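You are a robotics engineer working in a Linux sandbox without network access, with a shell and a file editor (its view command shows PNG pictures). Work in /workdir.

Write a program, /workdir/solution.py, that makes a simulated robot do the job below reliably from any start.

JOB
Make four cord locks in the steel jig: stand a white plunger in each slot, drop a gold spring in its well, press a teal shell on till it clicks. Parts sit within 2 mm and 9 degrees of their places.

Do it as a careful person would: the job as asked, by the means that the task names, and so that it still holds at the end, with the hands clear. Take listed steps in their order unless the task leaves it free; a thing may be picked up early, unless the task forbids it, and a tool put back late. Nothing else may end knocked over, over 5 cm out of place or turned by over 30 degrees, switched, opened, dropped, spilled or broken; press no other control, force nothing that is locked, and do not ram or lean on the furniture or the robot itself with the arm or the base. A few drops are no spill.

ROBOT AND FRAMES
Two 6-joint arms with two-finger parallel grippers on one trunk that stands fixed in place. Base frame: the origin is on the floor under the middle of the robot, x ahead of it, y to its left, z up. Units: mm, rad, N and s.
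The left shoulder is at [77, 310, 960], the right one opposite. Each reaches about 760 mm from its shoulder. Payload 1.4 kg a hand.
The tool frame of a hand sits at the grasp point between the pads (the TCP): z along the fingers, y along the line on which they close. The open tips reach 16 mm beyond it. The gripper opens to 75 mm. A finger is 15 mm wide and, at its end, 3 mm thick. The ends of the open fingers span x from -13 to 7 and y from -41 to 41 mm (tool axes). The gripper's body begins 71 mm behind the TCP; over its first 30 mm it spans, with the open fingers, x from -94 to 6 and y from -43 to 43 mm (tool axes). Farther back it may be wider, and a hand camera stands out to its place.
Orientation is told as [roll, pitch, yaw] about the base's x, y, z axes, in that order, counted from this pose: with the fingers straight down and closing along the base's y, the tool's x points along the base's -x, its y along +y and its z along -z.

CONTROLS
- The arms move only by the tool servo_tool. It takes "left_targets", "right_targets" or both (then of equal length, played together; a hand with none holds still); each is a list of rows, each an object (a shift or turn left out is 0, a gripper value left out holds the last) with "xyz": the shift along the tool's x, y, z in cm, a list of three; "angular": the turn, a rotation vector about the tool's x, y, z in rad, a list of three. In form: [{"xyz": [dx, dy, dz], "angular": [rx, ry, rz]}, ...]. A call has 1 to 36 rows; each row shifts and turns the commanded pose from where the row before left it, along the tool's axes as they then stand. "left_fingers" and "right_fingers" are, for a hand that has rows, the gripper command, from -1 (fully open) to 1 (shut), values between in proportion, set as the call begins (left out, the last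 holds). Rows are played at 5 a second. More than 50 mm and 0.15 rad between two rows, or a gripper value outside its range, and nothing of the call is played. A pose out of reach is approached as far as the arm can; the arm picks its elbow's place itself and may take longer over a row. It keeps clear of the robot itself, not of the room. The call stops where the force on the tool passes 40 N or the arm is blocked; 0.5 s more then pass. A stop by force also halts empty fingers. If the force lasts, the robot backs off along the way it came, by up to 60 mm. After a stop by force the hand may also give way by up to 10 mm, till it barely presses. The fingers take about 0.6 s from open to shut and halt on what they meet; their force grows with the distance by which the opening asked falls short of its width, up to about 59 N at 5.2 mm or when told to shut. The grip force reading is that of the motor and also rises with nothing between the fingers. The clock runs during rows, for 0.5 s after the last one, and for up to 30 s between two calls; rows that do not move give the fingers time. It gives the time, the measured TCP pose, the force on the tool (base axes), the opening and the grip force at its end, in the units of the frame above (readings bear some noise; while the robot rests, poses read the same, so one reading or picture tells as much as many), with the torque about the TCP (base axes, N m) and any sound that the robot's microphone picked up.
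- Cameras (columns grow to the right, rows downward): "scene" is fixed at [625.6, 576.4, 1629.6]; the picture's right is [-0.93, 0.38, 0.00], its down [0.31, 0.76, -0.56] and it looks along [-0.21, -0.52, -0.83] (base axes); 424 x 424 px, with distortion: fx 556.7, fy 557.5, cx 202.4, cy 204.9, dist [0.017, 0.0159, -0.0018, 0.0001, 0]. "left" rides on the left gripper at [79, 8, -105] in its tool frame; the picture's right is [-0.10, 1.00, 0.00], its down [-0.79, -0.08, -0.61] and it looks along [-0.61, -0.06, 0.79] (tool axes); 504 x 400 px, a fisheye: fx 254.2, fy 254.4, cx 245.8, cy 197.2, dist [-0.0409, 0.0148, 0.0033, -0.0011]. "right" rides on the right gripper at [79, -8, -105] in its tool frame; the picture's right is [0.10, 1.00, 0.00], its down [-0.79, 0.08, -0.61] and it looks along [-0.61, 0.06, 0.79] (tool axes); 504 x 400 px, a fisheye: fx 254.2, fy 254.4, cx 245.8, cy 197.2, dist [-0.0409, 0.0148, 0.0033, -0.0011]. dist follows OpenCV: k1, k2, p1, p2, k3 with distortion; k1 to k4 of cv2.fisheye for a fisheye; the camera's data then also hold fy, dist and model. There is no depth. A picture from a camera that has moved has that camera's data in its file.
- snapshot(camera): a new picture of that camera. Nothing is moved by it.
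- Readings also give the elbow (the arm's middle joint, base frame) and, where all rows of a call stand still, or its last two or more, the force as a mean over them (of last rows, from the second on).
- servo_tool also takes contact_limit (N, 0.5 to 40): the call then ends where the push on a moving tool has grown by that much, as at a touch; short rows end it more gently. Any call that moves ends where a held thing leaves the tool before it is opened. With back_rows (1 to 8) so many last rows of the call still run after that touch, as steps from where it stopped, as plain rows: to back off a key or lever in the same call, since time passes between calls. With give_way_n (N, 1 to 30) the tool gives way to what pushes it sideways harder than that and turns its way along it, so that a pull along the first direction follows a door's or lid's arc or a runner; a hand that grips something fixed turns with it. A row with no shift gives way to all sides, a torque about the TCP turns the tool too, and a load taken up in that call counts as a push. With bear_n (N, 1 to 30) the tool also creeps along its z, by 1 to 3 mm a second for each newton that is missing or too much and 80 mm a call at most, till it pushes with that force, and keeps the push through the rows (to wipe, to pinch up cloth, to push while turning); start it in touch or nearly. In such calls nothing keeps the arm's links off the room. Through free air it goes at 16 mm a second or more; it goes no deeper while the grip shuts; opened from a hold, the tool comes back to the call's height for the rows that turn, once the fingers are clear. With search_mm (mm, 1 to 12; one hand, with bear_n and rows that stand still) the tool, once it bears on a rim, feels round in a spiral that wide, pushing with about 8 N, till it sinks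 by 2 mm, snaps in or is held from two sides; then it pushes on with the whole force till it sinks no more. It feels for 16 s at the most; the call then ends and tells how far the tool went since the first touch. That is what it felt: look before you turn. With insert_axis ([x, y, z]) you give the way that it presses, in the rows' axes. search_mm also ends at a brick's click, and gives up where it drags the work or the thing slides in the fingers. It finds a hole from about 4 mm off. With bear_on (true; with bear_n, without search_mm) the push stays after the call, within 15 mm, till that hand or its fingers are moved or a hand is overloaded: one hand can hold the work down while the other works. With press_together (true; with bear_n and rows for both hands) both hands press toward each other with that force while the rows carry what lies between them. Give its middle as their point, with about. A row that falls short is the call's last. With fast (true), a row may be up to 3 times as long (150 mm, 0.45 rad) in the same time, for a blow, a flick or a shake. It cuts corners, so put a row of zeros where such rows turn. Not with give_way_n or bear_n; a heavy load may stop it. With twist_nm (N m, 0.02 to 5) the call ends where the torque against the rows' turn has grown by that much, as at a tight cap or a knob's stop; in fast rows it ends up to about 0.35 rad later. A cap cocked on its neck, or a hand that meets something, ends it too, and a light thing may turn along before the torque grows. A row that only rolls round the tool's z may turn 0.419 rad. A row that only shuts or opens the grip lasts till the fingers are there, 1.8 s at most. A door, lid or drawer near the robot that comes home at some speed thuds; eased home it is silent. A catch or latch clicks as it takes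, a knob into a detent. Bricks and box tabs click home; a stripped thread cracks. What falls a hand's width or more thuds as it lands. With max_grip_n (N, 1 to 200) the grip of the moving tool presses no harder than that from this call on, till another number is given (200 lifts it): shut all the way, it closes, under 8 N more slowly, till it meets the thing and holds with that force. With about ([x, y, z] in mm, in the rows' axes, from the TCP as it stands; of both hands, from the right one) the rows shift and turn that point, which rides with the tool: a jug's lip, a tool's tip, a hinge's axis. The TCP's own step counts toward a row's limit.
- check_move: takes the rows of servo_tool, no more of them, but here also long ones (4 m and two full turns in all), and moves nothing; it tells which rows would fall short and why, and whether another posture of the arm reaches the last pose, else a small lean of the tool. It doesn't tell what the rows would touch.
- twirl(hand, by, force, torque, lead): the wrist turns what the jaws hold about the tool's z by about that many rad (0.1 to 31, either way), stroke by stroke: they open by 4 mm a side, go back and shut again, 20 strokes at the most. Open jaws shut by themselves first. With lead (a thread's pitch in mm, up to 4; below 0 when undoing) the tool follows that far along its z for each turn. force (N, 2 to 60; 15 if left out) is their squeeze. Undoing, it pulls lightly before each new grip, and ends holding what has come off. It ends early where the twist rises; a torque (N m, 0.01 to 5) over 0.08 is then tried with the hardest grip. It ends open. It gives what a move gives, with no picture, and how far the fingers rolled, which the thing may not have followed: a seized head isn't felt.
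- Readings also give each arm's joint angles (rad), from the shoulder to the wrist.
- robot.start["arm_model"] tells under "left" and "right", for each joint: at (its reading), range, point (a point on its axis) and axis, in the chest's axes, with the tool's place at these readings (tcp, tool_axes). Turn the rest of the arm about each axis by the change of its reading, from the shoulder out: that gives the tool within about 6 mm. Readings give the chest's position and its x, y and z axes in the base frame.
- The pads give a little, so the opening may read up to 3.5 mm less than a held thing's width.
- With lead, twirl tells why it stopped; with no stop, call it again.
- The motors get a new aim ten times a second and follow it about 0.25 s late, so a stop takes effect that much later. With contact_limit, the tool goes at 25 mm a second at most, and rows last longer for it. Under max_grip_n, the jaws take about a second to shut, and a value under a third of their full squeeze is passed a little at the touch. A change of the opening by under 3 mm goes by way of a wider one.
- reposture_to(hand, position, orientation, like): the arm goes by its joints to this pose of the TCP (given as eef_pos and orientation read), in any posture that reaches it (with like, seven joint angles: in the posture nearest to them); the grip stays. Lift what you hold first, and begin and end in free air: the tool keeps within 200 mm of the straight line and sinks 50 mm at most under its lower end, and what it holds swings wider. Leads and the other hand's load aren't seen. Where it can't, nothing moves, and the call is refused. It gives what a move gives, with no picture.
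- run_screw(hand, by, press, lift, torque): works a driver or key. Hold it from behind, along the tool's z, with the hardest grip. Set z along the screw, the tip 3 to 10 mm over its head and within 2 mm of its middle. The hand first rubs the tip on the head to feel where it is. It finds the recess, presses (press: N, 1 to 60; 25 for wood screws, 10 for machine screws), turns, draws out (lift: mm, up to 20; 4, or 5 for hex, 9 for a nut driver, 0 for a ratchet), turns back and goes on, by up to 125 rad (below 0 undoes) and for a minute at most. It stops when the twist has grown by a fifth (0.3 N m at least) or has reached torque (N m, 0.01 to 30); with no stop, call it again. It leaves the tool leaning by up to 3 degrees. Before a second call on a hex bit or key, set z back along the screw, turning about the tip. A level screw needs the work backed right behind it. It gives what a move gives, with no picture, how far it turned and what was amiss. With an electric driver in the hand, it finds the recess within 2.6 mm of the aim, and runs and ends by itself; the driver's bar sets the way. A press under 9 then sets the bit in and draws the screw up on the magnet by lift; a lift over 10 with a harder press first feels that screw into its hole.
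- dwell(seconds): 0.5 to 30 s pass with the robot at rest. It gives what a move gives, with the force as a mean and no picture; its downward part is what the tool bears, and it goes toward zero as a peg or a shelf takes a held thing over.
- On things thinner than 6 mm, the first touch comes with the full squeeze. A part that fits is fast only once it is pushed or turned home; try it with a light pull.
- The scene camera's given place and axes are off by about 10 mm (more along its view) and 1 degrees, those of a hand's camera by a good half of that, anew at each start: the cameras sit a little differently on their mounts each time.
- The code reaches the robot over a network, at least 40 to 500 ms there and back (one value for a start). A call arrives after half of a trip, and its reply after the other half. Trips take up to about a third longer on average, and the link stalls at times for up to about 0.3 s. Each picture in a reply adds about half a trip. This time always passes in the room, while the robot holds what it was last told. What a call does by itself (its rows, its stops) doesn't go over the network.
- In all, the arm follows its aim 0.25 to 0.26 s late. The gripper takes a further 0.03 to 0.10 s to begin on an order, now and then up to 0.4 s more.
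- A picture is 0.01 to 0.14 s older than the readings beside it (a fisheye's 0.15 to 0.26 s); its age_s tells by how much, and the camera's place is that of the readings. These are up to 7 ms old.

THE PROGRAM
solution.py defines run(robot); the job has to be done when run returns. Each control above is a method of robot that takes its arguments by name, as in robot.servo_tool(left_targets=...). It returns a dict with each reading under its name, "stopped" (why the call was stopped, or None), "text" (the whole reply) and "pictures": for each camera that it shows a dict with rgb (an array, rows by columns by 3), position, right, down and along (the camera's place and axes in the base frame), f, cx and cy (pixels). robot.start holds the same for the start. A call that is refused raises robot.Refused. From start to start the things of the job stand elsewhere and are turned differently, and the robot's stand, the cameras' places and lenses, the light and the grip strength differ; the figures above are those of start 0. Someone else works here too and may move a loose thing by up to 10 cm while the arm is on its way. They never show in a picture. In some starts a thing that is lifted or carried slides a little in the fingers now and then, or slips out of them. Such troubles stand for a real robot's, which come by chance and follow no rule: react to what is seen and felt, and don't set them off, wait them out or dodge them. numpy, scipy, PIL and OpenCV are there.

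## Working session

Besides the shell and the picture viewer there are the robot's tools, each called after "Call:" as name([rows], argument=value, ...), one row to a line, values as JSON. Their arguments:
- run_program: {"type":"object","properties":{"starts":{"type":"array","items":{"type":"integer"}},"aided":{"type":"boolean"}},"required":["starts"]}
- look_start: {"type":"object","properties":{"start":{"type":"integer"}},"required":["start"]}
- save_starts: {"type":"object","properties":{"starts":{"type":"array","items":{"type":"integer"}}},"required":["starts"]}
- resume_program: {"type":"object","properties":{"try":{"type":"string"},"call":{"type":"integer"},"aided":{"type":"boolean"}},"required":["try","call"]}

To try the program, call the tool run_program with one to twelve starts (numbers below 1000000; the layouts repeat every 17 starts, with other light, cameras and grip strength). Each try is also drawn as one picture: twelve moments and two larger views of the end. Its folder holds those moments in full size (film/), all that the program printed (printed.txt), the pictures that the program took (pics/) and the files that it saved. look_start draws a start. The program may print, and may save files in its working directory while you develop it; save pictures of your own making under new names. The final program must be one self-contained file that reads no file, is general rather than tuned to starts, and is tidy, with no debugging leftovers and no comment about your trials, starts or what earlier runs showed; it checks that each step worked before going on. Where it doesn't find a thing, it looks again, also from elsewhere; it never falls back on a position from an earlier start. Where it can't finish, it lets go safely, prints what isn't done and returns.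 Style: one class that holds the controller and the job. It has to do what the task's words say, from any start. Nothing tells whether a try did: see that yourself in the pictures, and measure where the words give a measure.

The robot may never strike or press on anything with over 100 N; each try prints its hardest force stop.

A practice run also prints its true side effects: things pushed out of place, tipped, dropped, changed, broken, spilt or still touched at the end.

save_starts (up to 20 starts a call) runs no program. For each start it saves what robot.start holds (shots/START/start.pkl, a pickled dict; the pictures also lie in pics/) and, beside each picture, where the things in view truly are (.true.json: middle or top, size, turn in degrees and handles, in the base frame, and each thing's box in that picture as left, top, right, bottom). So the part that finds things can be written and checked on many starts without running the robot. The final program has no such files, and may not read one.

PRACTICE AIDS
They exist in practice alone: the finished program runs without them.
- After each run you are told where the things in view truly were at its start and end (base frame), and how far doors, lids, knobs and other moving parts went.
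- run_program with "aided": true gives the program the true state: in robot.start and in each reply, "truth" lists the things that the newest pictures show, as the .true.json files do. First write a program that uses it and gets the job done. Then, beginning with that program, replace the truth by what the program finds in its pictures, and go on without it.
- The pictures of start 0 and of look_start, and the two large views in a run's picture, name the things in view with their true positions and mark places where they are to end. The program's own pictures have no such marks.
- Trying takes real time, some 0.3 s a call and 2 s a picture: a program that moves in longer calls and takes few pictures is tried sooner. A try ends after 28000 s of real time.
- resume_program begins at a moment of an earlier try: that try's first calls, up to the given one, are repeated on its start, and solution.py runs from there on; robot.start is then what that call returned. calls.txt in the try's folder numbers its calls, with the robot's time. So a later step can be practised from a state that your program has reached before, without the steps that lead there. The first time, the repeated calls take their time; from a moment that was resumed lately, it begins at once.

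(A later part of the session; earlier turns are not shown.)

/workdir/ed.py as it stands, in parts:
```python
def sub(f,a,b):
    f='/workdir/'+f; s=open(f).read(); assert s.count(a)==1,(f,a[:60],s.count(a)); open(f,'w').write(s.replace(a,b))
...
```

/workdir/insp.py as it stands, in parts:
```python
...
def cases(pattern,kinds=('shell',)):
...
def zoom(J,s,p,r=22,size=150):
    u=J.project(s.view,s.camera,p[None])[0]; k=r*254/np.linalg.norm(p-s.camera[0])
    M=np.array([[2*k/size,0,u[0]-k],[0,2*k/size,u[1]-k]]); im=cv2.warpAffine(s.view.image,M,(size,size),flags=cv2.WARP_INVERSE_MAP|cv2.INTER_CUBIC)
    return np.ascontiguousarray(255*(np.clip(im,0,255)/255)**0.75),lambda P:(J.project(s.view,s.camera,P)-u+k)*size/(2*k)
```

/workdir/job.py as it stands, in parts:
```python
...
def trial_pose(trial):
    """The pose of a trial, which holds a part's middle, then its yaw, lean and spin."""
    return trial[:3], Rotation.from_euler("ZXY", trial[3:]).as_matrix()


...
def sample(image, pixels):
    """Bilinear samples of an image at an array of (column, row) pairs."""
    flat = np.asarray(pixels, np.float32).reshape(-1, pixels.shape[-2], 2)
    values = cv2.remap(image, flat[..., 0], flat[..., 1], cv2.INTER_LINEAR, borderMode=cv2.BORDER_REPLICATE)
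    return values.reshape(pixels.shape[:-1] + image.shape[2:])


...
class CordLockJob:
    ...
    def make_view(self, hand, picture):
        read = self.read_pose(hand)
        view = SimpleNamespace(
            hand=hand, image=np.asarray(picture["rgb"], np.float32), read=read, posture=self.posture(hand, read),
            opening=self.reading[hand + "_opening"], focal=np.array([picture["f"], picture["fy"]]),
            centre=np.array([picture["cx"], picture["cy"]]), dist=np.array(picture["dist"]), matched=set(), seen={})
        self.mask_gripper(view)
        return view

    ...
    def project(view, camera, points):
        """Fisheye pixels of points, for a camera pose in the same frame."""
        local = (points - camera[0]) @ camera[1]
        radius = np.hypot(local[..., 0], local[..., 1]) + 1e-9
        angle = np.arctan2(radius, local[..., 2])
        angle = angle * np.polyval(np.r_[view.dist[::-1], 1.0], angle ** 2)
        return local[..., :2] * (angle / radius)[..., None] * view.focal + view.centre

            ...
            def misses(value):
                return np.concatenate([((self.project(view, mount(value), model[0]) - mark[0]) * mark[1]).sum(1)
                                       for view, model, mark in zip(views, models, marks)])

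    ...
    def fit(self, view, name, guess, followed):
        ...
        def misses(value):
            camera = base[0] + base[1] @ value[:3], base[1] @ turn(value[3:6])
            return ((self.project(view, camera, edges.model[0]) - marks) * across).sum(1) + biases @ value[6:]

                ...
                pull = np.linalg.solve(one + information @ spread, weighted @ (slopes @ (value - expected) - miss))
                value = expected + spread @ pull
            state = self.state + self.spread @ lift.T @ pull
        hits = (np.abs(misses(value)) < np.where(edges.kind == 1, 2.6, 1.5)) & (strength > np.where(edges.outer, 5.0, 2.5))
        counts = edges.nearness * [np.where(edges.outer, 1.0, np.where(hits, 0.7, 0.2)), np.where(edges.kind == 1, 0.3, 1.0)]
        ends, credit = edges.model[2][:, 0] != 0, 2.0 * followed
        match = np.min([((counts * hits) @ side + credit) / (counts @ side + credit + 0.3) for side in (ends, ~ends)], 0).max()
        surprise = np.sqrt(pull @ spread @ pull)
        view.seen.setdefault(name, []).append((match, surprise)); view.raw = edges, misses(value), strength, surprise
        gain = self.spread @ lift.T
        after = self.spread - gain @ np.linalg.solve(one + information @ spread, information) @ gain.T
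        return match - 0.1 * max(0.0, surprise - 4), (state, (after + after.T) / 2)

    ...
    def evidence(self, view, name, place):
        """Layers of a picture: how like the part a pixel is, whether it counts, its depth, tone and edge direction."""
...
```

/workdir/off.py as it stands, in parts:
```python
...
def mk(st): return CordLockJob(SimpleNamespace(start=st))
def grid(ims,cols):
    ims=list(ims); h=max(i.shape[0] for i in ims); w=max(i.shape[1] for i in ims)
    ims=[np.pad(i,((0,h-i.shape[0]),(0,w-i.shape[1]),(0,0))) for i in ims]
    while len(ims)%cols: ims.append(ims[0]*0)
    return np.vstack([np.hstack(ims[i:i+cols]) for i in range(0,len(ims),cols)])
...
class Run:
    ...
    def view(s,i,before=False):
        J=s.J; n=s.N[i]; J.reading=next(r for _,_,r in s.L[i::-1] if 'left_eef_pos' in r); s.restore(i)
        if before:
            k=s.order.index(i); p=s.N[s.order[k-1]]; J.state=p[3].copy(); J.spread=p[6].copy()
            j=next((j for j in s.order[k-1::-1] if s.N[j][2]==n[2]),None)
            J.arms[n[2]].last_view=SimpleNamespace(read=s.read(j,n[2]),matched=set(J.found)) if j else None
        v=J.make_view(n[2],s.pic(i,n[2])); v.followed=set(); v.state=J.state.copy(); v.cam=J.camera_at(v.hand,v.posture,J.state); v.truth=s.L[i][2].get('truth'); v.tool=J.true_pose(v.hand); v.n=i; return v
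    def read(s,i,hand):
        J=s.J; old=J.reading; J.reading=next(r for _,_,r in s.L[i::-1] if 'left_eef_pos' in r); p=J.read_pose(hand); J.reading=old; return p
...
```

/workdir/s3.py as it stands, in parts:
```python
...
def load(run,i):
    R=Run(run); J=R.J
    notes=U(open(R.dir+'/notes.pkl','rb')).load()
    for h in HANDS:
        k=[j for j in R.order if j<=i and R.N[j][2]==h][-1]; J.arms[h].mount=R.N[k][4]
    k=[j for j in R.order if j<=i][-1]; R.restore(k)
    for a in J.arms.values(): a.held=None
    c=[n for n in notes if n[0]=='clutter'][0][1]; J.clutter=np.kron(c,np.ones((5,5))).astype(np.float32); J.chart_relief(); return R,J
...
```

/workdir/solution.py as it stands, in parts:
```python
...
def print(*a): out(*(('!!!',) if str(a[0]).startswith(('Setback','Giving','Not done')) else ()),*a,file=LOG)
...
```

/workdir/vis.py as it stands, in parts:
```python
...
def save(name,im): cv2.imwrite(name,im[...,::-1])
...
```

```bash
cd /workdir && cat dev.py x7.py x10.py build.sh mk.sh lg.sh insp.py s19.py ed.py
```

```text
import pickle, time, traceback, copy
np.set_printoptions(suppress=True, linewidth=220, precision=2)
NM={'plunger':'white plunger','spring':'gold spring','shell':'teal shell'}
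LOG=open('dev.txt','w',buffering=1); out=print
def print(*a): out(*(('!!!',) if str(a[0]).startswith(('Setback','Giving','Not done')) else ()),*a,file=LOG)
class Rec:
    def __init__(s, robot):
        s.r = robot; s.start = robot.start; s.Refused = robot.Refused; s.log = [('start', {}, robot.start)]; s.truth = robot.start.get('truth'); s.fix = {}
        s.things = {}; s.note(robot.start)
    def note(s, r):
        if r.get('truth'):
            s.truth = r['truth']
            for t in s.truth:
                if t['name'] not in NM.values() and t['name'] != 'cord lock shell':
                    o = s.fix.get(t['name'])
                    if o and np.linalg.norm(np.subtract(o['centre'], t['centre'])) > 4: print('!!! MOVED', t['name'], o['centre'], o['yaw'], t['centre'], t['yaw'])
                    s.fix[t['name']] = t
    def __getattr__(s, name):
        def f(**k):
            r = getattr(s.r, name)(**k); q = dict(r); q['pictures'] = {c: {a: b for a, b in p.items() if a != 'rgb'} for c, p in (r.get('pictures') or {}).items()}
            s.log.append((name, k, q)); s.note(r)
            if name != 'snapshot':
                h = k.get('hand') or ('left' if 'left_targets' in k else 'right')
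                print('   ', len(s.log) - 1, h[0], 't', r['time_s'], r[h + '_eef_pos'], 'F', r[h + '_contact_force'], 'op', r[h + '_opening'], r[h + '_grip_force'], r['stopped'] or '', r.get('heard') or '')
            return r
        return f
    def near(s, p, d=15):
        return [(t['name'][-6:], t['centre'], t['yaw'], t['tilt']) for t in s.truth or [] if t['name'] in NM.values() and np.linalg.norm(np.array(t['centre'])[:2] - p[:2]) < d]
class Dev(CordLockJob):
    def make_view(s, *a):
        v = CordLockJob.make_view(s, *a); v.n = len(s.robot.log) - 1; return v
    def world(s, fx, pose):
        F = s.robot.fix.get('steel jig' if fx == 'jig' else fx + ' holder')
        if not F: return None
        y = np.radians(F['yaw']); y += np.pi * np.round((s.yaw(fx) - y) / np.pi)
        return compose((np.r_[F['centre'][:2], 740 + FIXTURES[fx][2]], turn(y * UP)), relative(pose, s.fixture_pose(fx)))
    def measure(s, v, target=None):
        t0 = time.process_time(); CordLockJob.measure(s, v, target); hand = v.hand; a = s.arms[hand]; tool = s.true_pose(hand, v.read); msg = ''
        if a.held and target in s.found:
            nm = a.held.name; c = compose(compose(tool, a.held.pose), (np.array([0, 0, PARTS[nm][2] / 2]), np.eye(3))); w = s.world(target, c)
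            T = [t for t in s.robot.truth or [] if t['name'] == NM[nm]]
            msg = f'foot {relative(compose(tool, a.held.pose), s.fixture_pose(target))[0]}'
            if w and T:
                t = min(T, key=lambda t: np.linalg.norm(w[0] - t['centre'])); e = w[0] - t['centre']; hd = unit((tool[1] @ [-1, 0, 0]) * [1, 1, 0])
                msg += f" ERR {nm} {np.array([e @ hd, e @ np.cross(UP, hd), e[2]])} true {t['centre']} {t['yaw']} {t['tilt']}"
        elif target == 'jig': msg = str(s.robot.near(tool[0], 20))
        print('  look', v.n, hand[0], target, ' '.join(f"{n[:3]}{'' if n in v.matched else '!'}:" + ','.join(f'{a:.2f}/{b:.1f}' for a, b in m) for n, m in v.seen.items()), f'{time.process_time()-t0:.1f}s', msg)
        s.notes.append(('look', v.n, hand, s.state.copy(), a.mount, a.command, s.spread.copy(), copy.deepcopy((s.stages, s.stock, a.held, s.found))))
        return v
    def plan(s, parts, slots):
        t0 = time.process_time(); part, g, slot, goal = p = CordLockJob.plan(s, parts, slots)
        print('PLAN', part.name, part.pocket, f'{g.hand} end={g.endwise} tilt={g.tilt} up={g.upright:.2f} op={g.opening} low={g.low} cost={g.cost:.2f}', 'slot', slot, goal if slot is not None else (goal[0], np.arctan2(-goal[1][1, 0], -goal[1][0, 0]).round(2)), f'{time.process_time()-t0:.1f}s'); return p
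    def truth_near(s, name, p, d=40):
        T = {tuple(t['centre']): (t['centre'], t['yaw'], t['tilt']) for _, _, r in s.robot.log[-9:] for t in r.get('truth') or [] if t['name'] == NM[name]}
        return sorted([t for t in T.values() if np.linalg.norm(np.subtract(t[0], p)[:2]) < d], key=lambda t: np.linalg.norm(np.subtract(t[0], p)))[:2]
    def show(s, name, t):
        if t is None: return 'None'
        fx = s.nearest_fixture(t[:3]); w = s.world(fx, trial_pose(t)) or trial_pose(t)
        return f"{w[0].round(1)} ang {np.degrees((t[3:] + np.pi) % (2 * np.pi) - np.pi).round()} tilt {np.degrees(np.arccos(np.clip(w[1][2, 2], -1, 1))):.0f} TRUE {s.truth_near(name, w[0])}"
    def inspect(s, name, slots, place, radius):
        n = len(s.robot.log); t0 = time.process_time(); sc, t = CordLockJob.inspect(s, name, slots, place, radius)
        ids = [i for i in range(n, len(s.robot.log)) if s.robot.log[i][0] == 'snapshot']; s.notes.append(('inspect', name, slots, place, radius, ids, sc, t))
        print('!!! INSPECT', name, place.round(), radius, ids, f'score {sc:.2f}', s.show(name, t), f'{time.process_time()-t0:.0f}s'); return sc, t
    def settle(s, name, t):
        t = CordLockJob.settle(s, name, t); print('!!! SETTLE', s.show(name, t)); return t
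    def adopt(s, *a):
        ok = CordLockJob.adopt(s, *a)
        if ok: print('!!! ADOPTED', s.stages, s.stock)
        return ok
    def tamp(s, *a):
        ok = CordLockJob.tamp(s, *a); print('!!! TAMP', ok); return ok
    def refine(s, sights, name, trials, free, *a):
        sc, t = CordLockJob.refine(s, sights, name, trials, free, *a)
        if free[0] == 0.8:
            other = [CordLockJob.refine(s, sights, name, s.standing_trial(name, 'jig', k, SEATED[name])[None], free)[0] for k in range(4) if s.stages[k] == list(PARTS).index(name) and np.linalg.norm(s.seat('jig', k)[:2] - t[:2]) > 20][:1]
            print('SEEN', name, sights[0].view.n, f'{sc:.2f}', np.round(other, 2), s.show(name, t))
        elif free[0] == 3.0: print('!!! FOLLOW', sights[0].view.n, sights[0].view.matched, f'{sc:.2f}', (t - trials[0])[:2], s.show(name, t))
        return sc, t
    def chart_clutter(s):
        CordLockJob.chart_clutter(s); s.notes.append(('clutter', s.clutter[::5, ::5].copy(), s.state.copy()))
def run(robot):
    r = Rec(robot); J = Dev(r); J.notes = []
    try: go(J, r)
    except Exception: print(traceback.format_exc())
    finally:
        print('END stages', J.stages, 'calls', len(r.log)); out('END stages', J.stages, 'calls', len(r.log))
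        pickle.dump(r.log, open('log.pkl', 'wb')); pickle.dump(J.notes, open('notes.pkl', 'wb'))
def go(J,r): J.run()
def go(J,r):
    rng=np.random.default_rng(int(abs(r.start['left_eef_pos'][0])*10)); fit=J.fit_part; arrive=J.arrive; play=J.play
    todo={n:list(rng.permutation(['holder','table','jig','table'] if n!='shell' else ['holder','jig','jig','table','jig'])[:1]) for n in PARTS}; count={n:int(rng.integers(0,4)) for n in PARTS}
    when={n:int(rng.integers(0,4 if n!='jig' else 12)) for n in FIXTURES if rng.random()<0.6}
    def arrive2(h,name,*a,**k):
        if name in when:
            when[name]-=1
            if when[name]<0:
                del when[name]; d=rng.choice([10,20,40,70,100]); an=rng.uniform(0,6.28); i=FIXTURE_STATE[name]
                J.state[i]+=[d*np.cos(an),d*np.sin(an),rng.normal(0,0.002*d)]; print('!!! SHIFT',name,d,round(an,1),len(r.log))
                try: arrive(h,name,*a,**k)
                finally: print('!!! ARRIVED',len(r.log))
                return
        return arrive(h,name,*a,**k)
    def play2(*a,**k):
        if len(r.log)>1700: raise KeyError('cap')
        return play(*a,**k)
    def fit_part(h,slot,ang):
        held=J.arms[h].held; name=held.name; done=sum(st>list(PARTS).index(name) for st in J.stages)
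        if not todo[name] or done<count[name]: return fit(h,slot,ang)
        what=todo[name].pop()
        if what=='holder': J.shift(h,rng.uniform(0,35)*UP,step=15)
        else:
            A=tool_axes(J.yaw('jig')+ang,held.tilt); P=J.seat('jig',slot,ENTRY[name]+rng.uniform(3,30))-A@held.pose[0]
            if what=='table': P=0.5*(P+J.true_pose(h)[0])+np.r_[rng.uniform(-30,30,2),0]; P[2]=rng.uniform(825,850)
            J.travel(h,(P,A)); J.look(h,'jig'); J.go(h,(P,A))
            if what=='jig': J.look(h,'jig'); J.steer(h,(P,A))
        J.stray=J.foot(h); J.arms[h].held=None; print('!!! DROP',what,name,J.stray,len(r.log))
        J.shift(h,np.r_[rng.normal(0,1,2),8],opening=J.reading[h+'_opening']+14,rest=5)
        raise Setback('dropped')
    J.fit_part=fit_part; J.arrive=arrive2; J.play=play2; J.run()
cd /workdir; cat src/[a-y]_*.py > job.py
cd /workdir; sh build.sh; cat job.py dev.py $1 > solution.py; python3 -c "import ast;ast.parse(open('solution.py').read())"; python3 -m pyflakes job.py 2>/dev/null
grep '^!!!\|^PLAN\|^SEEN' runs/$1/dev.txt | grep -v 'FOLLOW\|SETTLE' | sed 's/np.float64//; s/array//; s/ up=[^ ]*//; s/ low=False//; s/end=False //; s/  */ /g; s/^!!! //; s/ [0-9.]*s$//; s/\(\.[0-9][0-9]\)[0-9]*/\1/g; s/\.0\b//g' | cut -c1-160 | awk '!/^SEEN/ || $4<0.45'
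from off import *
NM={'plunger':'white plunger','spring':'gold spring','shell':'teal shell'}
def cases(pattern,kinds=('shell',)):
    for d in sorted(sum([glob.glob(f'runs/{a}*') for a in pattern],[])):
        try: notes=U(open(d+'/notes.pkl','rb')).load()
        except Exception: continue
        I=[n for n in notes if n[0]=='inspect' and n[1] in kinds and n[7] is not None and len(n[5])>=2]
        if not I: continue
        R=Run(d[5:]); J=R.J; cl=[n for n in notes if n[0]=='clutter']; J.clutter=np.kron(cl[0][1],np.ones((5,5))).astype(np.float32)
        fix={}
        for n in I:
            _,name,slots,place,radius,ids,sc,t=n
            for _,_,r in R.L[:ids[-1]+1]:
                for x in r.get('truth') or []: fix[x['name']]=x
            views=[R.view(i) for i in ids]; R.restore(ids[-1]); fx=J.nearest_fixture(t[:3]); F=fix.get('steel jig' if fx=='jig' else fx+' holder')
            y=np.radians(F['yaw']); y+=np.pi*np.round((J.yaw(fx)-y)/np.pi); W=(np.r_[F['centre'][:2],740+FIXTURES[fx][2]],turn(y*UP))
            T=[x for i in ids for x in R.L[i][2].get('truth') or [] if x['name']==NM[name]]
            if not T: continue
            loc=lambda x: compose(J.fixture_pose(fx),relative((np.array(x['centre'],float),np.eye(3)),W))[0]
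            x=min(T,key=lambda x:np.linalg.norm(loc(x)-t[:3]))
            if np.linalg.norm(loc(x)-t[:3])>10: continue
            yield SimpleNamespace(run=d[5:],R=R,J=J,name=name,ids=ids,views=views,t=t,sc=sc,true=x,centre=loc(x),yaw=np.radians(x['yaw'])+J.yaw(fx)-y,place=place,slots=slots,radius=radius)
def zoom(J,s,p,r=22,size=150):
    u=J.project(s.view,s.camera,p[None])[0]; k=r*254/np.linalg.norm(p-s.camera[0])
    M=np.array([[2*k/size,0,u[0]-k],[0,2*k/size,u[1]-k]]); im=cv2.warpAffine(s.view.image,M,(size,size),flags=cv2.WARP_INVERSE_MAP|cv2.INTER_CUBIC)
    return np.ascontiguousarray(255*(np.clip(im,0,255)/255)**0.75),lambda P:(J.project(s.view,s.camera,P)-u+k)*size/(2*k)
from insp import *
rows=[]
for c in cases(['022_start99','022_start89']):
    if c.ids[0] not in (549,663,617,671,1021,748): continue
    S=[c.J.evidence(v,'shell',c.place) for v in c.views]; row=[]
    for s in S:
        im,pr=zoom(c.J,s,c.t[:3],24,220); cv2.putText(im,f"{c.run[-2:]} {s.view.n} true {c.true['tilt']}",(2,12),0,0.45,(255,255,0)); row.append(im)
    rows+=row+[row[0]*0]*(4-len(row))
save('pics/m.png',grid(rows,4))
def sub(f,a,b):
    f='/workdir/'+f; s=open(f).read(); assert s.count(a)==1,(f,a[:60],s.count(a)); open(f,'w').write(s.replace(a,b))
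def between(f,a,b,new):
    f='/workdir/'+f; s=open(f).read(); i=s.index(a); j=s.index(b,i+1) if b else len(s); open(f,'w').write(s[:i]+new+s[j:])
```

```bash
cd /workdir && cat off.py o4.py s9.py; ls runs | tr '\n' ' '
```

```text
import pickle, json, glob, copy, sys, numpy as np, cv2, time
from types import SimpleNamespace
import job
from job import *
np.set_printoptions(suppress=True,linewidth=200,precision=2)
def save(name,im): cv2.imwrite(name,np.clip(im,0,255).astype(np.uint8)[...,::-1])
def mk(st): return CordLockJob(SimpleNamespace(start=st))
def grid(ims,cols):
    ims=list(ims); h=max(i.shape[0] for i in ims); w=max(i.shape[1] for i in ims)
    ims=[np.pad(i,((0,h-i.shape[0]),(0,w-i.shape[1]),(0,0))) for i in ims]
    while len(ims)%cols: ims.append(ims[0]*0)
    return np.vstack([np.hstack(ims[i:i+cols]) for i in range(0,len(ims),cols)])
class U(pickle.Unpickler):
    def find_class(s,m,n): return getattr(job,n) if m.startswith('<') else super().find_class(m,n)
class Run:
    def __init__(s,name):
        s.dir=sorted(glob.glob(f'runs/{name}')+glob.glob(f'runs/{name}_*'))[0]; s.L=pickle.load(open(s.dir+'/log.pkl','rb')); s.N={}; s.order=[]
        for n in U(open(s.dir+'/notes.pkl','rb')).load():
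            if n[0]=='look': s.N[n[1]]=n; s.order.append(n[1])
        s.J=mk(s.L[0][2]); s.snaps=[i for i,l in enumerate(s.L) if l[0]=='snapshot']
        s.files=sorted((f for f in glob.glob(s.dir+'/pics/*.png') if int(f.split('/')[-1].split('_')[0])),key=lambda f:int(f.split('/')[-1].split('_')[0]))
        if len(s.files)!=len(s.snaps): print('pics',len(s.files),'snaps',len(s.snaps))
    def pic(s,i,cam):
        p=dict(s.L[i][2]['pictures'][cam])
        if 'rgb' not in p: p['rgb']=cv2.imread(s.files[s.snaps.index(i)])[...,::-1]
        return p
    def restore(s,i):
        J=s.J; n=s.N[i]; J.state=n[3].copy(); J.spread=n[6].copy(); a=J.arms[n[2]]; a.mount=n[4]; a.command=n[5]
        J.stages,J.stock,a.held,J.found=copy.deepcopy(n[7][:4])
    def view(s,i,before=False):
        J=s.J; n=s.N[i]; J.reading=next(r for _,_,r in s.L[i::-1] if 'left_eef_pos' in r); s.restore(i)
        if before:
            k=s.order.index(i); p=s.N[s.order[k-1]]; J.state=p[3].copy(); J.spread=p[6].copy()
            j=next((j for j in s.order[k-1::-1] if s.N[j][2]==n[2]),None)
            J.arms[n[2]].last_view=SimpleNamespace(read=s.read(j,n[2]),matched=set(J.found)) if j else None
        v=J.make_view(n[2],s.pic(i,n[2])); v.followed=set(); v.state=J.state.copy(); v.cam=J.camera_at(v.hand,v.posture,J.state); v.truth=s.L[i][2].get('truth'); v.tool=J.true_pose(v.hand); v.n=i; return v
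    def read(s,i,hand):
        J=s.J; old=J.reading; J.reading=next(r for _,_,r in s.L[i::-1] if 'left_eef_pos' in r); p=J.read_pose(hand); J.reading=old; return p
def crop(v,box=(190,90,320,220),k=5,gamma=0.8):
    im=cv2.resize(v.image[box[1]:box[3],box[0]:box[2]],None,fx=k,fy=k,interpolation=cv2.INTER_CUBIC); im=np.ascontiguousarray(255*(np.clip(im,0,255)/255)**gamma)
    cv2.putText(im,str(getattr(v,'n','')),(3,15),0,0.5,(255,255,0))
    def draw(P,col=(255,0,0),cam=None,r=1):
        for u in (CordLockJob.project(v,cam or v.cam,np.array(P,float).reshape(-1,3))+0.5-box[:2])*k-0.5: cv2.circle(im,(int(round(u[0])),int(round(u[1]))),r,col,-1)
    return im,draw
def boxpts(L,W,H,step=1.5):
    o=outline(L+4,W+4,step)[0]*[L/(L+4),W/(W+4),1]; c=np.array([(a*L/2,b*W/2,z) for a in (-1,1) for b in (-1,1) for z in np.arange(0,H,step)])
    return np.vstack([o,o+H*UP,c])
def overlay(R,i,box=(100,0,400,260),k=2,v=None):
    J=R.J; v=v or R.view(i); v.cam=J.camera_at(v.hand,v.posture,J.state); im,d=crop(v,box,k)
    for n in J.found:
        cam=J.camera_on(v,n,J.state); e=J.visible_edges(v,n,cam).model
        if len(e[0])<5: continue
        m,ac,st=J.find_edges(v,cam,e,3); d(e[0],cam=cam)
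        for u in (m[st>2.5]+0.5-box[:2])*k-0.5: cv2.circle(im,(int(round(u[0])),int(round(u[1]))),1,(0,255,0),-1)
    a=J.arms[v.hand]
    if a.held: p=compose(J.true_pose(v.hand),a.held.pose); d(p[0]+boxpts(*PARTS[a.held.name][:3],2)@p[1].T,(0,0,255))
    return im
from off import *
R=Run(sys.argv[1]); save('pics/m.png',grid([overlay(R,int(i),(0,0,504,400),1.3) for i in sys.argv[2:]],2))
from off import *
R=Run(sys.argv[1]); J=R.J
notes=U(open(R.dir+'/notes.pkl','rb')).load()
ims=[]
for n in [n for n in notes if n[0]=='inspect'][int(sys.argv[2]):int(sys.argv[3])]:
    _,name,slots,place,radius,ids,sc,t=n
    views=[R.view(i) for i in ids]; sights=[J.evidence(v,name,place) for v in views]
    f=[J.refine(sights,name,t+flip[None],[1.5,1.5,1.5,0.15,0.15,0.25]) for flip in FLIPS]
    print(ids,round(sc,2),[round(x[0],3) for x in f],'head',trial_pose(t)[1][:,2].round(2), t[:3].round())
    for s in sights:
        u=J.project(s.view,s.camera,t[:3]).astype(int); b=np.array([u[0]-35,u[1]-30,u[0]+35,u[1]+30]).clip(0)
        im,d=crop(s.view,b,4); c,a=trial_pose(t); d([c+a[:,2]*z for z in (14,16,18,20)],cam=s.camera,r=2); ims.append(im)
    while len(ims)%4: ims.append(ims[-1]*0)
save('pics/m.png',grid(ims,4))
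003_start1 004_start1 005_start1 006_start3 006_start8 007_start3 007_start8 008_start1 008_start3 009_start1 009_start11 009_start12 009_start14 009_start16 009_start2 009_start3 009_start4 009_start5 009_start7 009_start8 009_start9 010_start19 010_start20 010_start21 010_start24 010_start25 010_start26 010_start27 010_start28 010_start29 010_start30 010_start32 010_start33 011_start32 012_start35 012_start36 012_start38 012_start41 012_start42 012_start46 013_start11 014_start8 016_start18 017_start17 017_start23 017_start31 017_start44 017_start47 017_start49 017_start55 018_start47 019_start51 019_start52 019_start53 019_start54 019_start57 019_start61 019_start64 019_start65 019_start66 019_start72 020_start1 020_start2 020_start3 020_start4 020_start5 021_start70 021_start73 021_start74 021_start75 021_start76 021_start77 021_start79 021_start80 021_start81 021_start84 022_start100 022_start85 022_start86 022_start87 022_start88 022_start89 022_start90 022_start91 022_start95 022_start99 
```

```bash
cd /workdir && cp -r src src_bak5 && python3 - <<'E'
from ed import *
sub('src/c_vision.py','matched=set(), seen={})','matched=set())')
sub('src/d_filter.py','        view.seen.setdefault(name, []).append((match, surprise)); view.raw = edges, misses(value), strength, surprise\n','')
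E
cat > build.sh <<'E'
cd /workdir; cat src/[a-y]_*.py > final.py
python3 - <<'P'
s=open('final.py').read()
a='matched=set())'; assert s.count(a)==1; s=s.replace(a,'matched=set(), seen={})')
a='        gain = self.spread @ lift.T\n'; assert s.count(a)==1
s=s.replace(a,'        view.seen.setdefault(name, []).append((match, surprise)); view.raw = edges, misses(value), strength, surprise\n'+a)
open('job.py','w').write(s)
P
E
sh build.sh && diff final.py job.py; cp final.py solution.py
cat > s20.py <<'E'
from insp import *
out=[]
for c in cases(['01[1-9]','02']):
    S=[c.J.evidence(v,'shell',c.place) for v in c.views]
    for s in S: s.view=SimpleNamespace(**{k:getattr(s.view,k) for k in ('focal','centre','dist','n')},image=s.view.image.astype(np.uint8)); s.layers=s.layers.astype(np.float16)
    out.append(dict(run=c.run,ids=c.ids,S=S,t=c.t,sc=c.sc,true=c.true,centre=c.centre,yaw=c.yaw,state=c.J.state.copy(),stages=c.J.stages,stock=c.J.stock))
    print(c.run,c.ids,round(c.sc,2),'est tilt',np.degrees(np.arccos(trial_pose(c.t)[1][2,2])).round(),'true',c.true['tilt'],c.true['yaw'],c.centre.round(1),flush=True)
pickle.dump(out,open('shells.pkl','wb'))
E
timeout 560 python3 s20.py; ls -la shells.pkl
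```

```text
360c360
<             centre=np.array([picture["cx"], picture["cy"]]), dist=np.array(picture["dist"]), matched=set())
---
>             centre=np.array([picture["cx"], picture["cy"]]), dist=np.array(picture["dist"]), matched=set(), seen={})
577a578
>         view.seen.setdefault(name, []).append((match, surprise)); view.raw = edges, misses(value), strength, surprise
016_start18 [997, 1001, 1005, 1009] 1.07 est tilt 12.0 true 0 -90.0 [462.  -15.4 754.5]
016_start18 [1079, 1083, 1087, 1091] 1.57 est tilt 96.0 true 90 -88.0 [ 385.6 -102.   748.2]
016_start18 [1095, 1099, 1103, 1107] 1.58 est tilt 99.0 true 90 -88.0 [ 385.7 -101.9  748.1]
016_start18 [1141, 1145, 1149, 1153] 1.66 est tilt 97.0 true 90 29.0 [319.3  -1.6 748. ]
016_start18 [1186, 1190, 1194, 1198] 1.56 est tilt 89.0 true 90 159.0 [412.  180.4 748. ]
016_start18 [1238, 1242, 1246, 1250] 1.12 est tilt 6.0 true 0 51.0 [ 384.  -104.2  754.5]
016_start18 [1292, 1296, 1300, 1304] 1.09 est tilt 7.0 true 0 31.0 [ 390.3 -120.7  754.4]
019_start53 [474, 478, 482, 486] 1.66 est tilt 96.0 true 90 -72.0 [ 431.9 -192.2  762.9]
019_start53 [520, 524, 528, 532] 1.53 est tilt 100.0 true 90 10.0 [279.  159.5 745.2]
019_start53 [555, 559, 563, 567] 1.55 est tilt 101.0 true 90 10.0 [279.4 159.7 745.1]
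019_start53 [620, 624, 628, 632] 1.64 est tilt 96.0 true 90 -127.0 [ 341.  -108.6  744.9]
019_start53 [666, 670, 674, 678] 1.62 est tilt 100.0 true 90 63.0 [ 369.1 -130.5  744.7]
019_start53 [714, 718, 722, 726] 1.49 est tilt 93.0 true 90 168.0 [449.7 108.  745. ]
019_start53 [763, 767, 771, 775] 1.62 est tilt 100.0 true 90 68.0 [349.4 -97.6 745. ]
019_start53 [811, 815, 819, 823] 1.6 est tilt 96.0 true 90 -75.0 [349.4 -98.6 745.1]
019_start53 [859, 863, 867, 871] 1.63 est tilt 101.0 true 90 68.0 [ 341.4 -107.4  745.1]
019_start53 [909, 913, 917, 921] 1.58 est tilt 99.0 true 90 137.0 [307.3 242.1 745.1]
019_start53 [956, 960, 964, 968] 1.04 est tilt 163.0 true 180 8.0 [291.  158.6 751.8]
019_start65 [486, 490] 1.25 est tilt 10.0 true 0 -34.0 [ 570.4 -189.5  751.8]
019_start65 [576, 580, 584, 588] 1.16 est tilt 3.0 true 0 -60.0 [439.6 -28.8 752.7]
021_start74 [564, 568, 572, 576] 0.96 est tilt 119.0 true 0 -94.0 [ 555.3 -260.6  764.7]
021_start74 [620, 624] 1.55 est tilt 107.0 true 90 -9.0 [498.7 -19.8 747.6]
021_start74 [666, 670] 1.67 est tilt 92.0 true 90 111.0 [567.3 109.5 747.8]
021_start74 [714, 718, 722, 726] 1.39 est tilt 101.0 true 90 -4.0 [ 452.9 -183.4  747.9]
021_start74 [769, 773, 777, 781] 1.36 est tilt 98.0 true 90 169.0 [ 490.7 -149.1  748.2]
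021_start74 [816, 820, 824, 828] 1.49 est tilt 99.0 true 90 163.0 [470.1 -38.6 748.1]
021_start74 [870, 874, 878, 882] 1.2 est tilt 12.0 true 0 66.0 [503.5  72.1 753.8]
021_start74 [1029, 1033] 1.49 est tilt 2.0 true 0 -96.0 [ 591.5 -264.7  765.1]
021_start74 [1056, 1060] 1.7 est tilt 15.0 true 33 -95.0 [ 594.6 -263.9  765.2]
021_start74 [1082, 1086] 1.74 est tilt 21.0 true 34 -94.0 [ 595.9 -263.8  765.2]
021_start74 [1122, 1126] 1.71 est tilt 23.0 true 37 -96.0 [ 596.6 -265.6  766.3]
021_start74 [1500, 1504] 1.97 est tilt 98.0 true 90 -29.0 [488.5 -27.7 748.2]
021_start74 [1542, 1546, 1550, 1554] 1.88 est tilt 97.0 true 90 -18.0 [481.1 -39.7 748.3]
021_start74 [1595, 1599, 1603, 1607] 1.18 est tilt 15.0 true 0 -134.0 [461.9  69.1 754. ]
021_start74 [1716, 1720] 1.06 est tilt 128.0 true 30 -95.0 [ 596.6 -204.3  765.4]
021_start74 [1724, 1728] 1.05 est tilt 17.0 true 30 -95.0 [ 596.6 -204.2  765.5]
021_start74 [2129, 2133, 2137, 2141] 1.46 est tilt 93.0 true 90 -30.0 [364.2  83.5 748.2]
021_start74 [2185, 2189, 2193, 2197] 1.0 est tilt 8.0 true 0 48.0 [455.5  -3.2 754.1]
021_start74 [2395, 2399, 2403, 2407] 1.13 est tilt 168.0 true 0 15.0 [ 449.7 -189.7  753.9]
021_start74 [2438, 2442, 2446, 2450] 1.28 est tilt 172.0 true 180 -82.0 [ 433.9 -148.1  753.9]
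021_start74 [2490, 2494, 2498, 2502] 1.15 est tilt 170.0 true 180 -98.0 [354.   69.7 753.8]
021_start74 [2544, 2548, 2552, 2556] 0.97 est tilt 94.0 true 90 99.0 [411.5 -62.3 758.5]
021_start74 [2591, 2595, 2599, 2603] 1.14 est tilt 6.0 true 0 -31.0 [458.5  40.8 753.8]
021_start74 [2859, 2863, 2867, 2871] 1.12 est tilt 10.0 true 0 2.0 [ 437.8 -190.1  753.7]
021_start74 [3132, 3136, 3140, 3144] 1.23 est tilt 6.0 true 0 57.0 [369.4  88.4 753.7]
022_start100 [553, 557, 561, 565] 1.31 est tilt 161.0 true 0 97.0 [292.6 363.1 778.2]
022_start85 [1440, 1444] 1.17 est tilt 74.0 true 13 -94.0 [ 613.  -136.4  771.9]
022_start85 [1477, 1481, 1485, 1489] 1.78 est tilt 97.0 true 90 -13.0 [439.5   9.4 744. ]
022_start85 [1530, 1534] 1.45 est tilt 8.0 true 0 -102.0 [543.3  19.8 750.1]
022_start86 [531, 535, 539, 543] 1.13 est tilt 22.0 true 0 -91.0 [ 421.5 -124.8  751.5]
022_start87 [417, 421, 425, 429] 1.78 est tilt 97.0 true 90 -37.0 [ 391.7 -134.6  747.2]
022_start87 [470, 474, 478, 482] 1.77 est tilt 99.0 true 90 2.0 [269.8 138.6 747.4]
022_start87 [524, 528, 532, 536] 1.22 est tilt 4.0 true 0 -163.0 [278.3 158.6 753. ]
022_start88 [460, 464, 468, 472] 1.27 est tilt 151.0 true 12 -90.0 [365.  101.  772.9]
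022_start88 [509, 513, 517, 521] 0.97 est tilt 71.0 true 63 87.0 [262.1 120.1 755.8]
022_start88 [557, 561, 565, 569] 1.16 est tilt 167.0 true 0 -76.0 [282.3  17.  751.3]
022_start88 [609, 613, 617, 621] 1.1 est tilt 4.0 true 0 -88.0 [258.8 106.4 751. ]
022_start89 [617, 621, 625, 629] 1.27 est tilt 170.0 true 0 -86.0 [320.6  92.7 769.9]
022_start89 [671, 675, 679, 683] 1.28 est tilt 176.0 true 180 79.0 [276.2 135.4 752.9]
022_start89 [722, 726, 730, 734] 1.3 est tilt 174.0 true 180 92.0 [401.1 143.8 752.8]
022_start89 [774, 778, 782, 786] 1.15 est tilt 171.0 true 180 71.0 [261.   11.3 752.8]
022_start89 [826, 830, 834, 838] 1.29 est tilt 174.0 true 180 91.0 [399.3 121.5 753.2]
022_start89 [876, 880, 884, 888] 1.39 est tilt 175.0 true 180 -51.0 [295.3 -47.7 753. ]
022_start89 [929, 933, 937, 941] 1.18 est tilt 169.0 true 180 -40.0 [339.7 357.8 753.2]
022_start89 [977, 981, 985, 989] 1.13 est tilt 177.0 true 180 -121.0 [299.2  -4.2 753.3]
022_start89 [1027, 1031, 1035, 1039] 1.21 est tilt 176.0 true 180 -86.0 [307.2 372.5 753.4]
022_start89 [1135, 1139, 1143, 1147] 1.26 est tilt 175.0 true 180 118.0 [470.7 -57.2 753.7]
022_start89 [1151, 1155, 1159, 1163] 1.22 est tilt 173.0 true 180 118.0 [470.6 -57.4 753.8]
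022_start90 [540, 544, 548, 552] 1.31 est tilt 13.0 true 33 99.0 [499.7  65.1 781.7]
022_start90 [987, 991, 995, 999] 1.45 est tilt 101.0 true 90 67.0 [479.1 215.5 746.5]
022_start90 [1040, 1044, 1048, 1052] 1.38 est tilt 94.0 true 90 -174.0 [490.7 179.8 746.2]
022_start90 [1097, 1101, 1105, 1109] 1.11 est tilt 23.0 true 0 97.0 [472.3 190.3 752.2]
022_start90 [1581, 1585, 1589, 1593] 1.09 est tilt 5.0 true 0 40.0 [449.6 -38.7 752.2]
022_start91 [675, 679] 2.18 est tilt 92.0 true 90 -105.0 [ 599.7 -266.3  764.3]
022_start91 [721, 725, 729, 733] 1.96 est tilt 100.0 true 90 -9.0 [491.3 -19.  746.1]
022_start91 [775, 779, 783, 787] 1.07 est tilt 6.0 true 0 -144.0 [ 402.5 -126.2  752.8]
022_start99 [549, 553] 1.3 est tilt 162.0 true 0 -26.0 [531.4 -79.4 752.8]
022_start99 [557, 561] 1.34 est tilt 162.0 true 0 -26.0 [531.5 -79.3 752.9]
022_start99 [565, 569] 1.25 est tilt 164.0 true 0 -26.0 [531.5 -79.2 752.9]
022_start99 [608, 612, 616, 620] 1.82 est tilt 92.0 true 90 3.0 [ 486.4 -328.9  746.6]
022_start99 [663, 667] 1.48 est tilt 172.0 true 0 -8.0 [551.6 -66.2 752.4]
022_start99 [671, 675] 1.44 est tilt 164.0 true 0 -8.0 [551.6 -66.2 752.6]
022_start99 [748, 752] 1.25 est tilt 173.0 true 180 75.0 [420.2 103.1 752.7]
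022_start99 [757, 761, 765, 769] 1.33 est tilt 172.0 true 180 75.0 [420.1 103.4 752.7]
022_start99 [807, 811, 815, 819] 1.35 est tilt 177.0 true 180 69.0 [473.6 176.2 752.8]
022_start99 [855, 859, 863, 867] 1.42 est tilt 177.0 true 180 66.0 [424.   93.6 752.4]
022_start99 [906, 910, 914, 918] 1.28 est tilt 168.0 true 180 -99.0 [425.1  98.7 752.2]
022_start99 [955, 959, 963, 967] 1.13 est tilt 92.0 true 90 78.0 [428.2 111.7 757.1]
022_start99 [1005, 1009, 1013, 1017] 1.41 est tilt 6.0 true 0 -145.0 [480.1  -7.7 752.2]
022_start99 [1021, 1025] 1.57 est tilt 8.0 true 0 -145.0 [480.1  -7.6 752.2]
022_start99 [1102, 1106] 1.24 est tilt 171.0 true 180 -109.0 [ 601.6 -201.8  752.2]
022_start99 [1183, 1187] 1.19 est tilt 174.0 true 180 -109.0 [ 601.3 -202.1  752.5]
022_start99 [1191, 1195] 1.23 est tilt 163.0 true 180 -109.0 [ 601.3 -202.1  752.5]
022_start99 [1199, 1203] 1.22 est tilt 169.0 true 180 -109.0 [ 601.3 -202.1  752.5]
-rw-r--r-- 1 agent agent 992109921 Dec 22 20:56 shells.pkl
```

```bash
cd /workdir && cat > s21.py <<'E'
from insp import *
D=pickle.load(open('shells.pkl','rb'))
# shrink: keep only a window of each picture
for c in D:
    for s in c['S']:
        u=CordLockJob.project(s.view,s.camera,c['centre'][None])[0].astype(int); x0,y0=np.clip(u-80,0,None); 
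        s.layers=np.float32(s.layers[y0:y0+160,x0:x0+160]); s.view.image=np.float32(s.view.image[y0:y0+160,x0:x0+160]); s.view.centre=s.view.centre-[x0,y0]
pickle.dump(D,open('shells_s.pkl','wb'))
E
python3 s21.py; rm shells.pkl; cat > s22.py <<'E'
from insp import *
D=pickle.load(open('shells_s.pkl','rb')); J=CordLockJob
ims=[]
for want in (0,180):
  k=0
  for c in D:
    if abs(c['true']['tilt']-want)<15:
        k+=1
        if k%3!=1: continue
        est=np.degrees(np.arccos(trial_pose(c['t'])[1][2,2]))
        row=[]
        for s in c['S'][:4]:
            im,pr=zoom(J,s,c['centre'],24,130); cv2.putText(im,f"{c['run'][-2:]} {c['true']['tilt']} e{est:.0f}",(2,12),0,0.4,(255,255,0)); row.append(im)
        ims+=row+[row[0]*0]*(4-len(row))
save('pics/m.png',grid(ims,8))
E
python3 s22.py
```

```text
(no output)
```

View /workdir/pics/m.png

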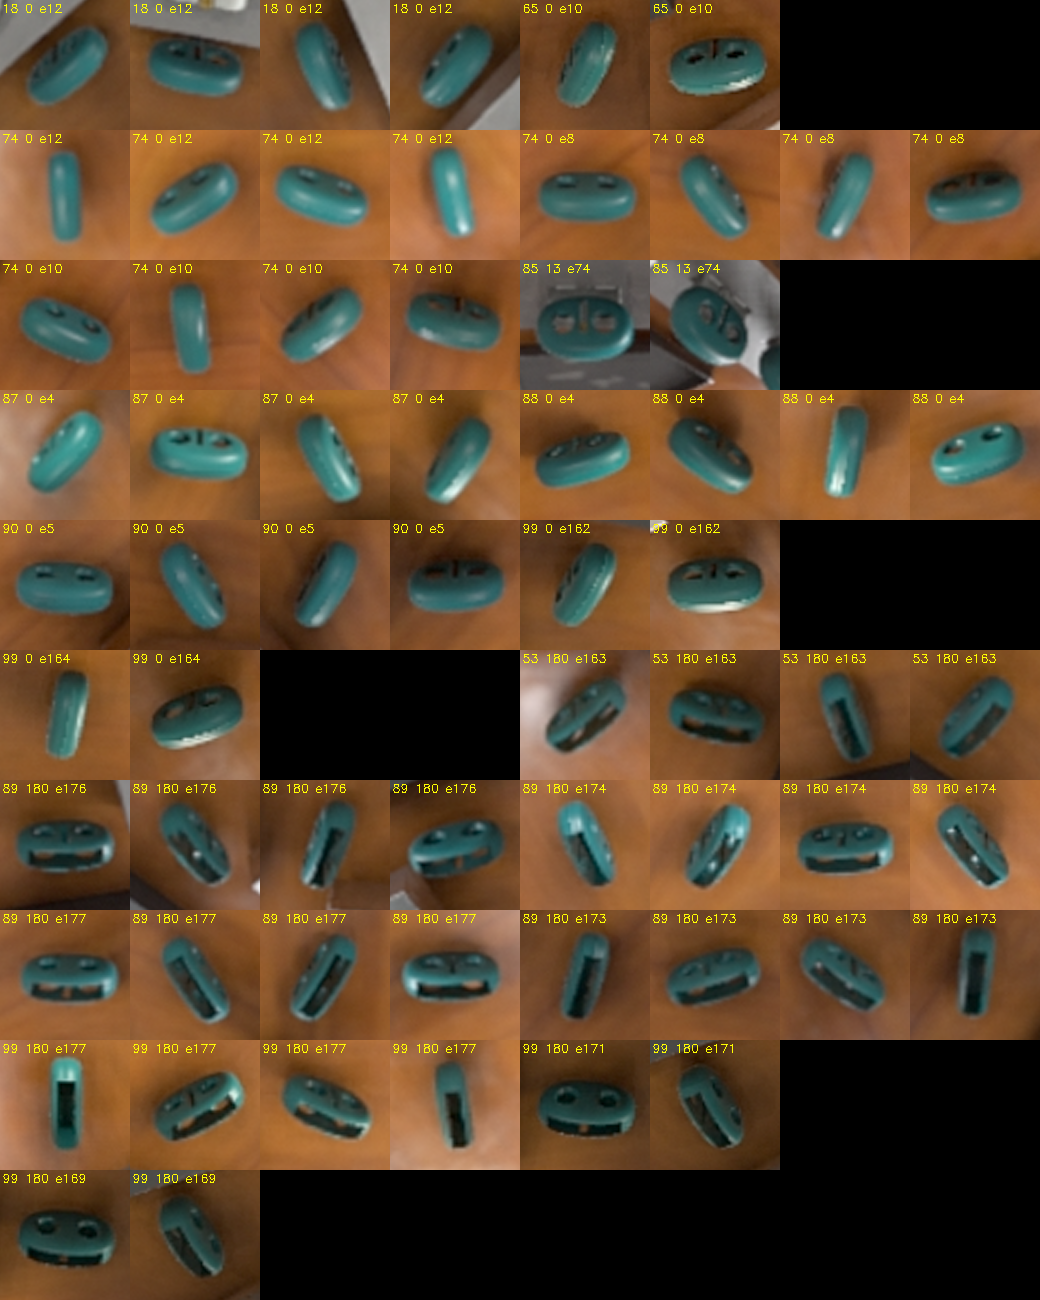

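```bash
cd /workdir && cat > s23.py <<'E'
from insp import *
import inspect as I, textwrap
D=pickle.load(open('shells_s.pkl','rb'))
st=pickle.load(open('shots/1/start.pkl','rb')) if glob.glob('shots/1/start.pkl') else pickle.load(open(sorted(glob.glob('shots/*/start.pkl'))[0],'rb'))
J=mk(st)
for c in D:
    if abs(c['true']['tilt']-90)<60: continue
    t=c['t']; p,A=trial_pose(t); up=np.sign(A[2,2])
    if abs(A[2,2])<0.7: continue
    r=[]
    for s in c['S']:
        top=np.mgrid[-9:10:3,-1:2,11:12].reshape(3,-1).T*[1,1,up]
        body=np.mgrid[-15:16:3,-3:4:2,-6:11:2].reshape(3,-1).T*[1,1,up]
        vt=sample(s.layers,J.project(s.view,s.camera,p+top@A.T)); vb=sample(s.layers,J.project(s.view,s.camera,p+body@A.T))
        vb=vb[vb[:,0]>0.5]
        r.append(np.median(vt[:,3])-np.median(vb[:,3]))
    print(c['run'],c['ids'][0],c['true']['tilt'],'est',int(up),np.round(r,2),round(np.mean(r),2))
E
python3 s23.py | sort -k3,3n
```

```text
016_start18 1238 0 est 1 [0.08 0.07 0.18 0.26] 0.15
016_start18 1292 0 est 1 [0.03 0.   0.24 0.28] 0.14
016_start18 997 0 est 1 [0.11 0.24 0.12 0.13] 0.15
019_start65 486 0 est 1 [0.04 0.24] 0.14
019_start65 576 0 est 1 [-0.    0.13  0.25  0.07] 0.11
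021_start74 1029 0 est 1 [0.15 0.19] 0.17
021_start74 1595 0 est 1 [0.12 0.16 0.11 0.19] 0.14
021_start74 2185 0 est 1 [0.06 0.05 0.14 0.2 ] 0.11
021_start74 2395 0 est -1 [-0.05 -0.05  0.05  0.21] 0.04
021_start74 2591 0 est 1 [ 0.11 -0.01  0.04  0.36] 0.12
021_start74 2859 0 est 1 [-0.02 -0.01  0.12  0.27] 0.09
021_start74 3132 0 est 1 [0.09 0.07 0.1  0.17] 0.11
021_start74 870 0 est 1 [0.04 0.01 0.06 0.13] 0.06
022_start100 553 0 est -1 [-0.1   0.14  0.23  0.08] 0.09
022_start85 1530 0 est 1 [0.04 0.29] 0.16
022_start86 531 0 est 1 [-0.04  0.03  0.08  0.07] 0.04
022_start87 524 0 est 1 [0.02 0.   0.02 0.47] 0.13
022_start88 557 0 est -1 [ 0.22  0.29  0.15 -0.06] 0.15
022_start88 609 0 est 1 [0.28 0.45 0.27 0.12] 0.28
022_start89 617 0 est -1 [ 0.31  0.28  0.08 -0.03] 0.16
022_start90 1097 0 est 1 [0.12 0.07 0.16 0.07] 0.1
022_start90 1581 0 est 1 [0.01 0.03 0.17 0.28] 0.12
022_start91 775 0 est 1 [ 0.02 -0.01  0.18  0.25] 0.11
022_start99 1005 0 est 1 [0.09 0.24 0.17 0.18] 0.17
022_start99 1021 0 est 1 [0.13 0.06] 0.09
022_start99 549 0 est -1 [0.04 0.27] 0.16
022_start99 557 0 est -1 [0.01 0.25] 0.13
022_start99 565 0 est -1 [0.04 0.26] 0.15
022_start99 663 0 est -1 [0.05 0.17] 0.11
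022_start99 671 0 est -1 [0.03 0.21] 0.12
022_start88 460 12 est -1 [-0.21 -0.13  0.11  0.1 ] -0.03
021_start74 1724 30 est 1 [0.08 0.12] 0.1
019_start53 956 180 est -1 [-0.45 -0.58 -0.45 -0.32] -0.45
021_start74 2438 180 est -1 [-0.56 -0.36 -0.4  -0.37] -0.42
021_start74 2490 180 est -1 [-0.34 -0.33 -0.44 -0.42] -0.38
022_start89 1027 180 est -1 [-0.33 -0.35 -0.28 -0.22] -0.29
022_start89 1135 180 est -1 [-0.38 -0.52 -0.57 -0.69] -0.54
022_start89 1151 180 est -1 [-0.7  -0.51 -0.44 -0.32] -0.49
022_start89 671 180 est -1 [-0.46 -0.3  -0.38 -0.3 ] -0.36
022_start89 722 180 est -1 [-0.56 -0.38 -0.47 -0.37] -0.44
022_start89 774 180 est -1 [-0.49 -0.31 -0.22 -0.37] -0.35
022_start89 826 180 est -1 [-0.76 -0.32 -0.34 -0.38] -0.45
022_start89 876 180 est -1 [-0.66 -0.27 -0.38 -0.54] -0.46
022_start89 929 180 est -1 [-0.43 -0.65 -0.02 -0.05] -0.29
022_start89 977 180 est -1 [-0.39 -0.23 -0.49 -0.69] -0.45
022_start99 1102 180 est -1 [-0.48 -0.48] -0.48
022_start99 1183 180 est -1 [-0.41 -0.25] -0.33
022_start99 1191 180 est -1 [-0.55 -0.4 ] -0.48
022_start99 1199 180 est -1 [-0.54 -0.44] -0.49
022_start99 748 180 est -1 [-0.51 -0.26] -0.38
022_start99 757 180 est -1 [-0.42 -0.38 -0.51 -0.49] -0.45
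022_start99 807 180 est -1 [-0.62 -0.52 -0.49 -0.72] -0.59
022_start99 855 180 est -1 [-0.34 -0.58 -0.56 -0.53] -0.5
022_start99 906 180 est -1 [-0.62 -0.43 -0.48 -0.35] -0.47
```

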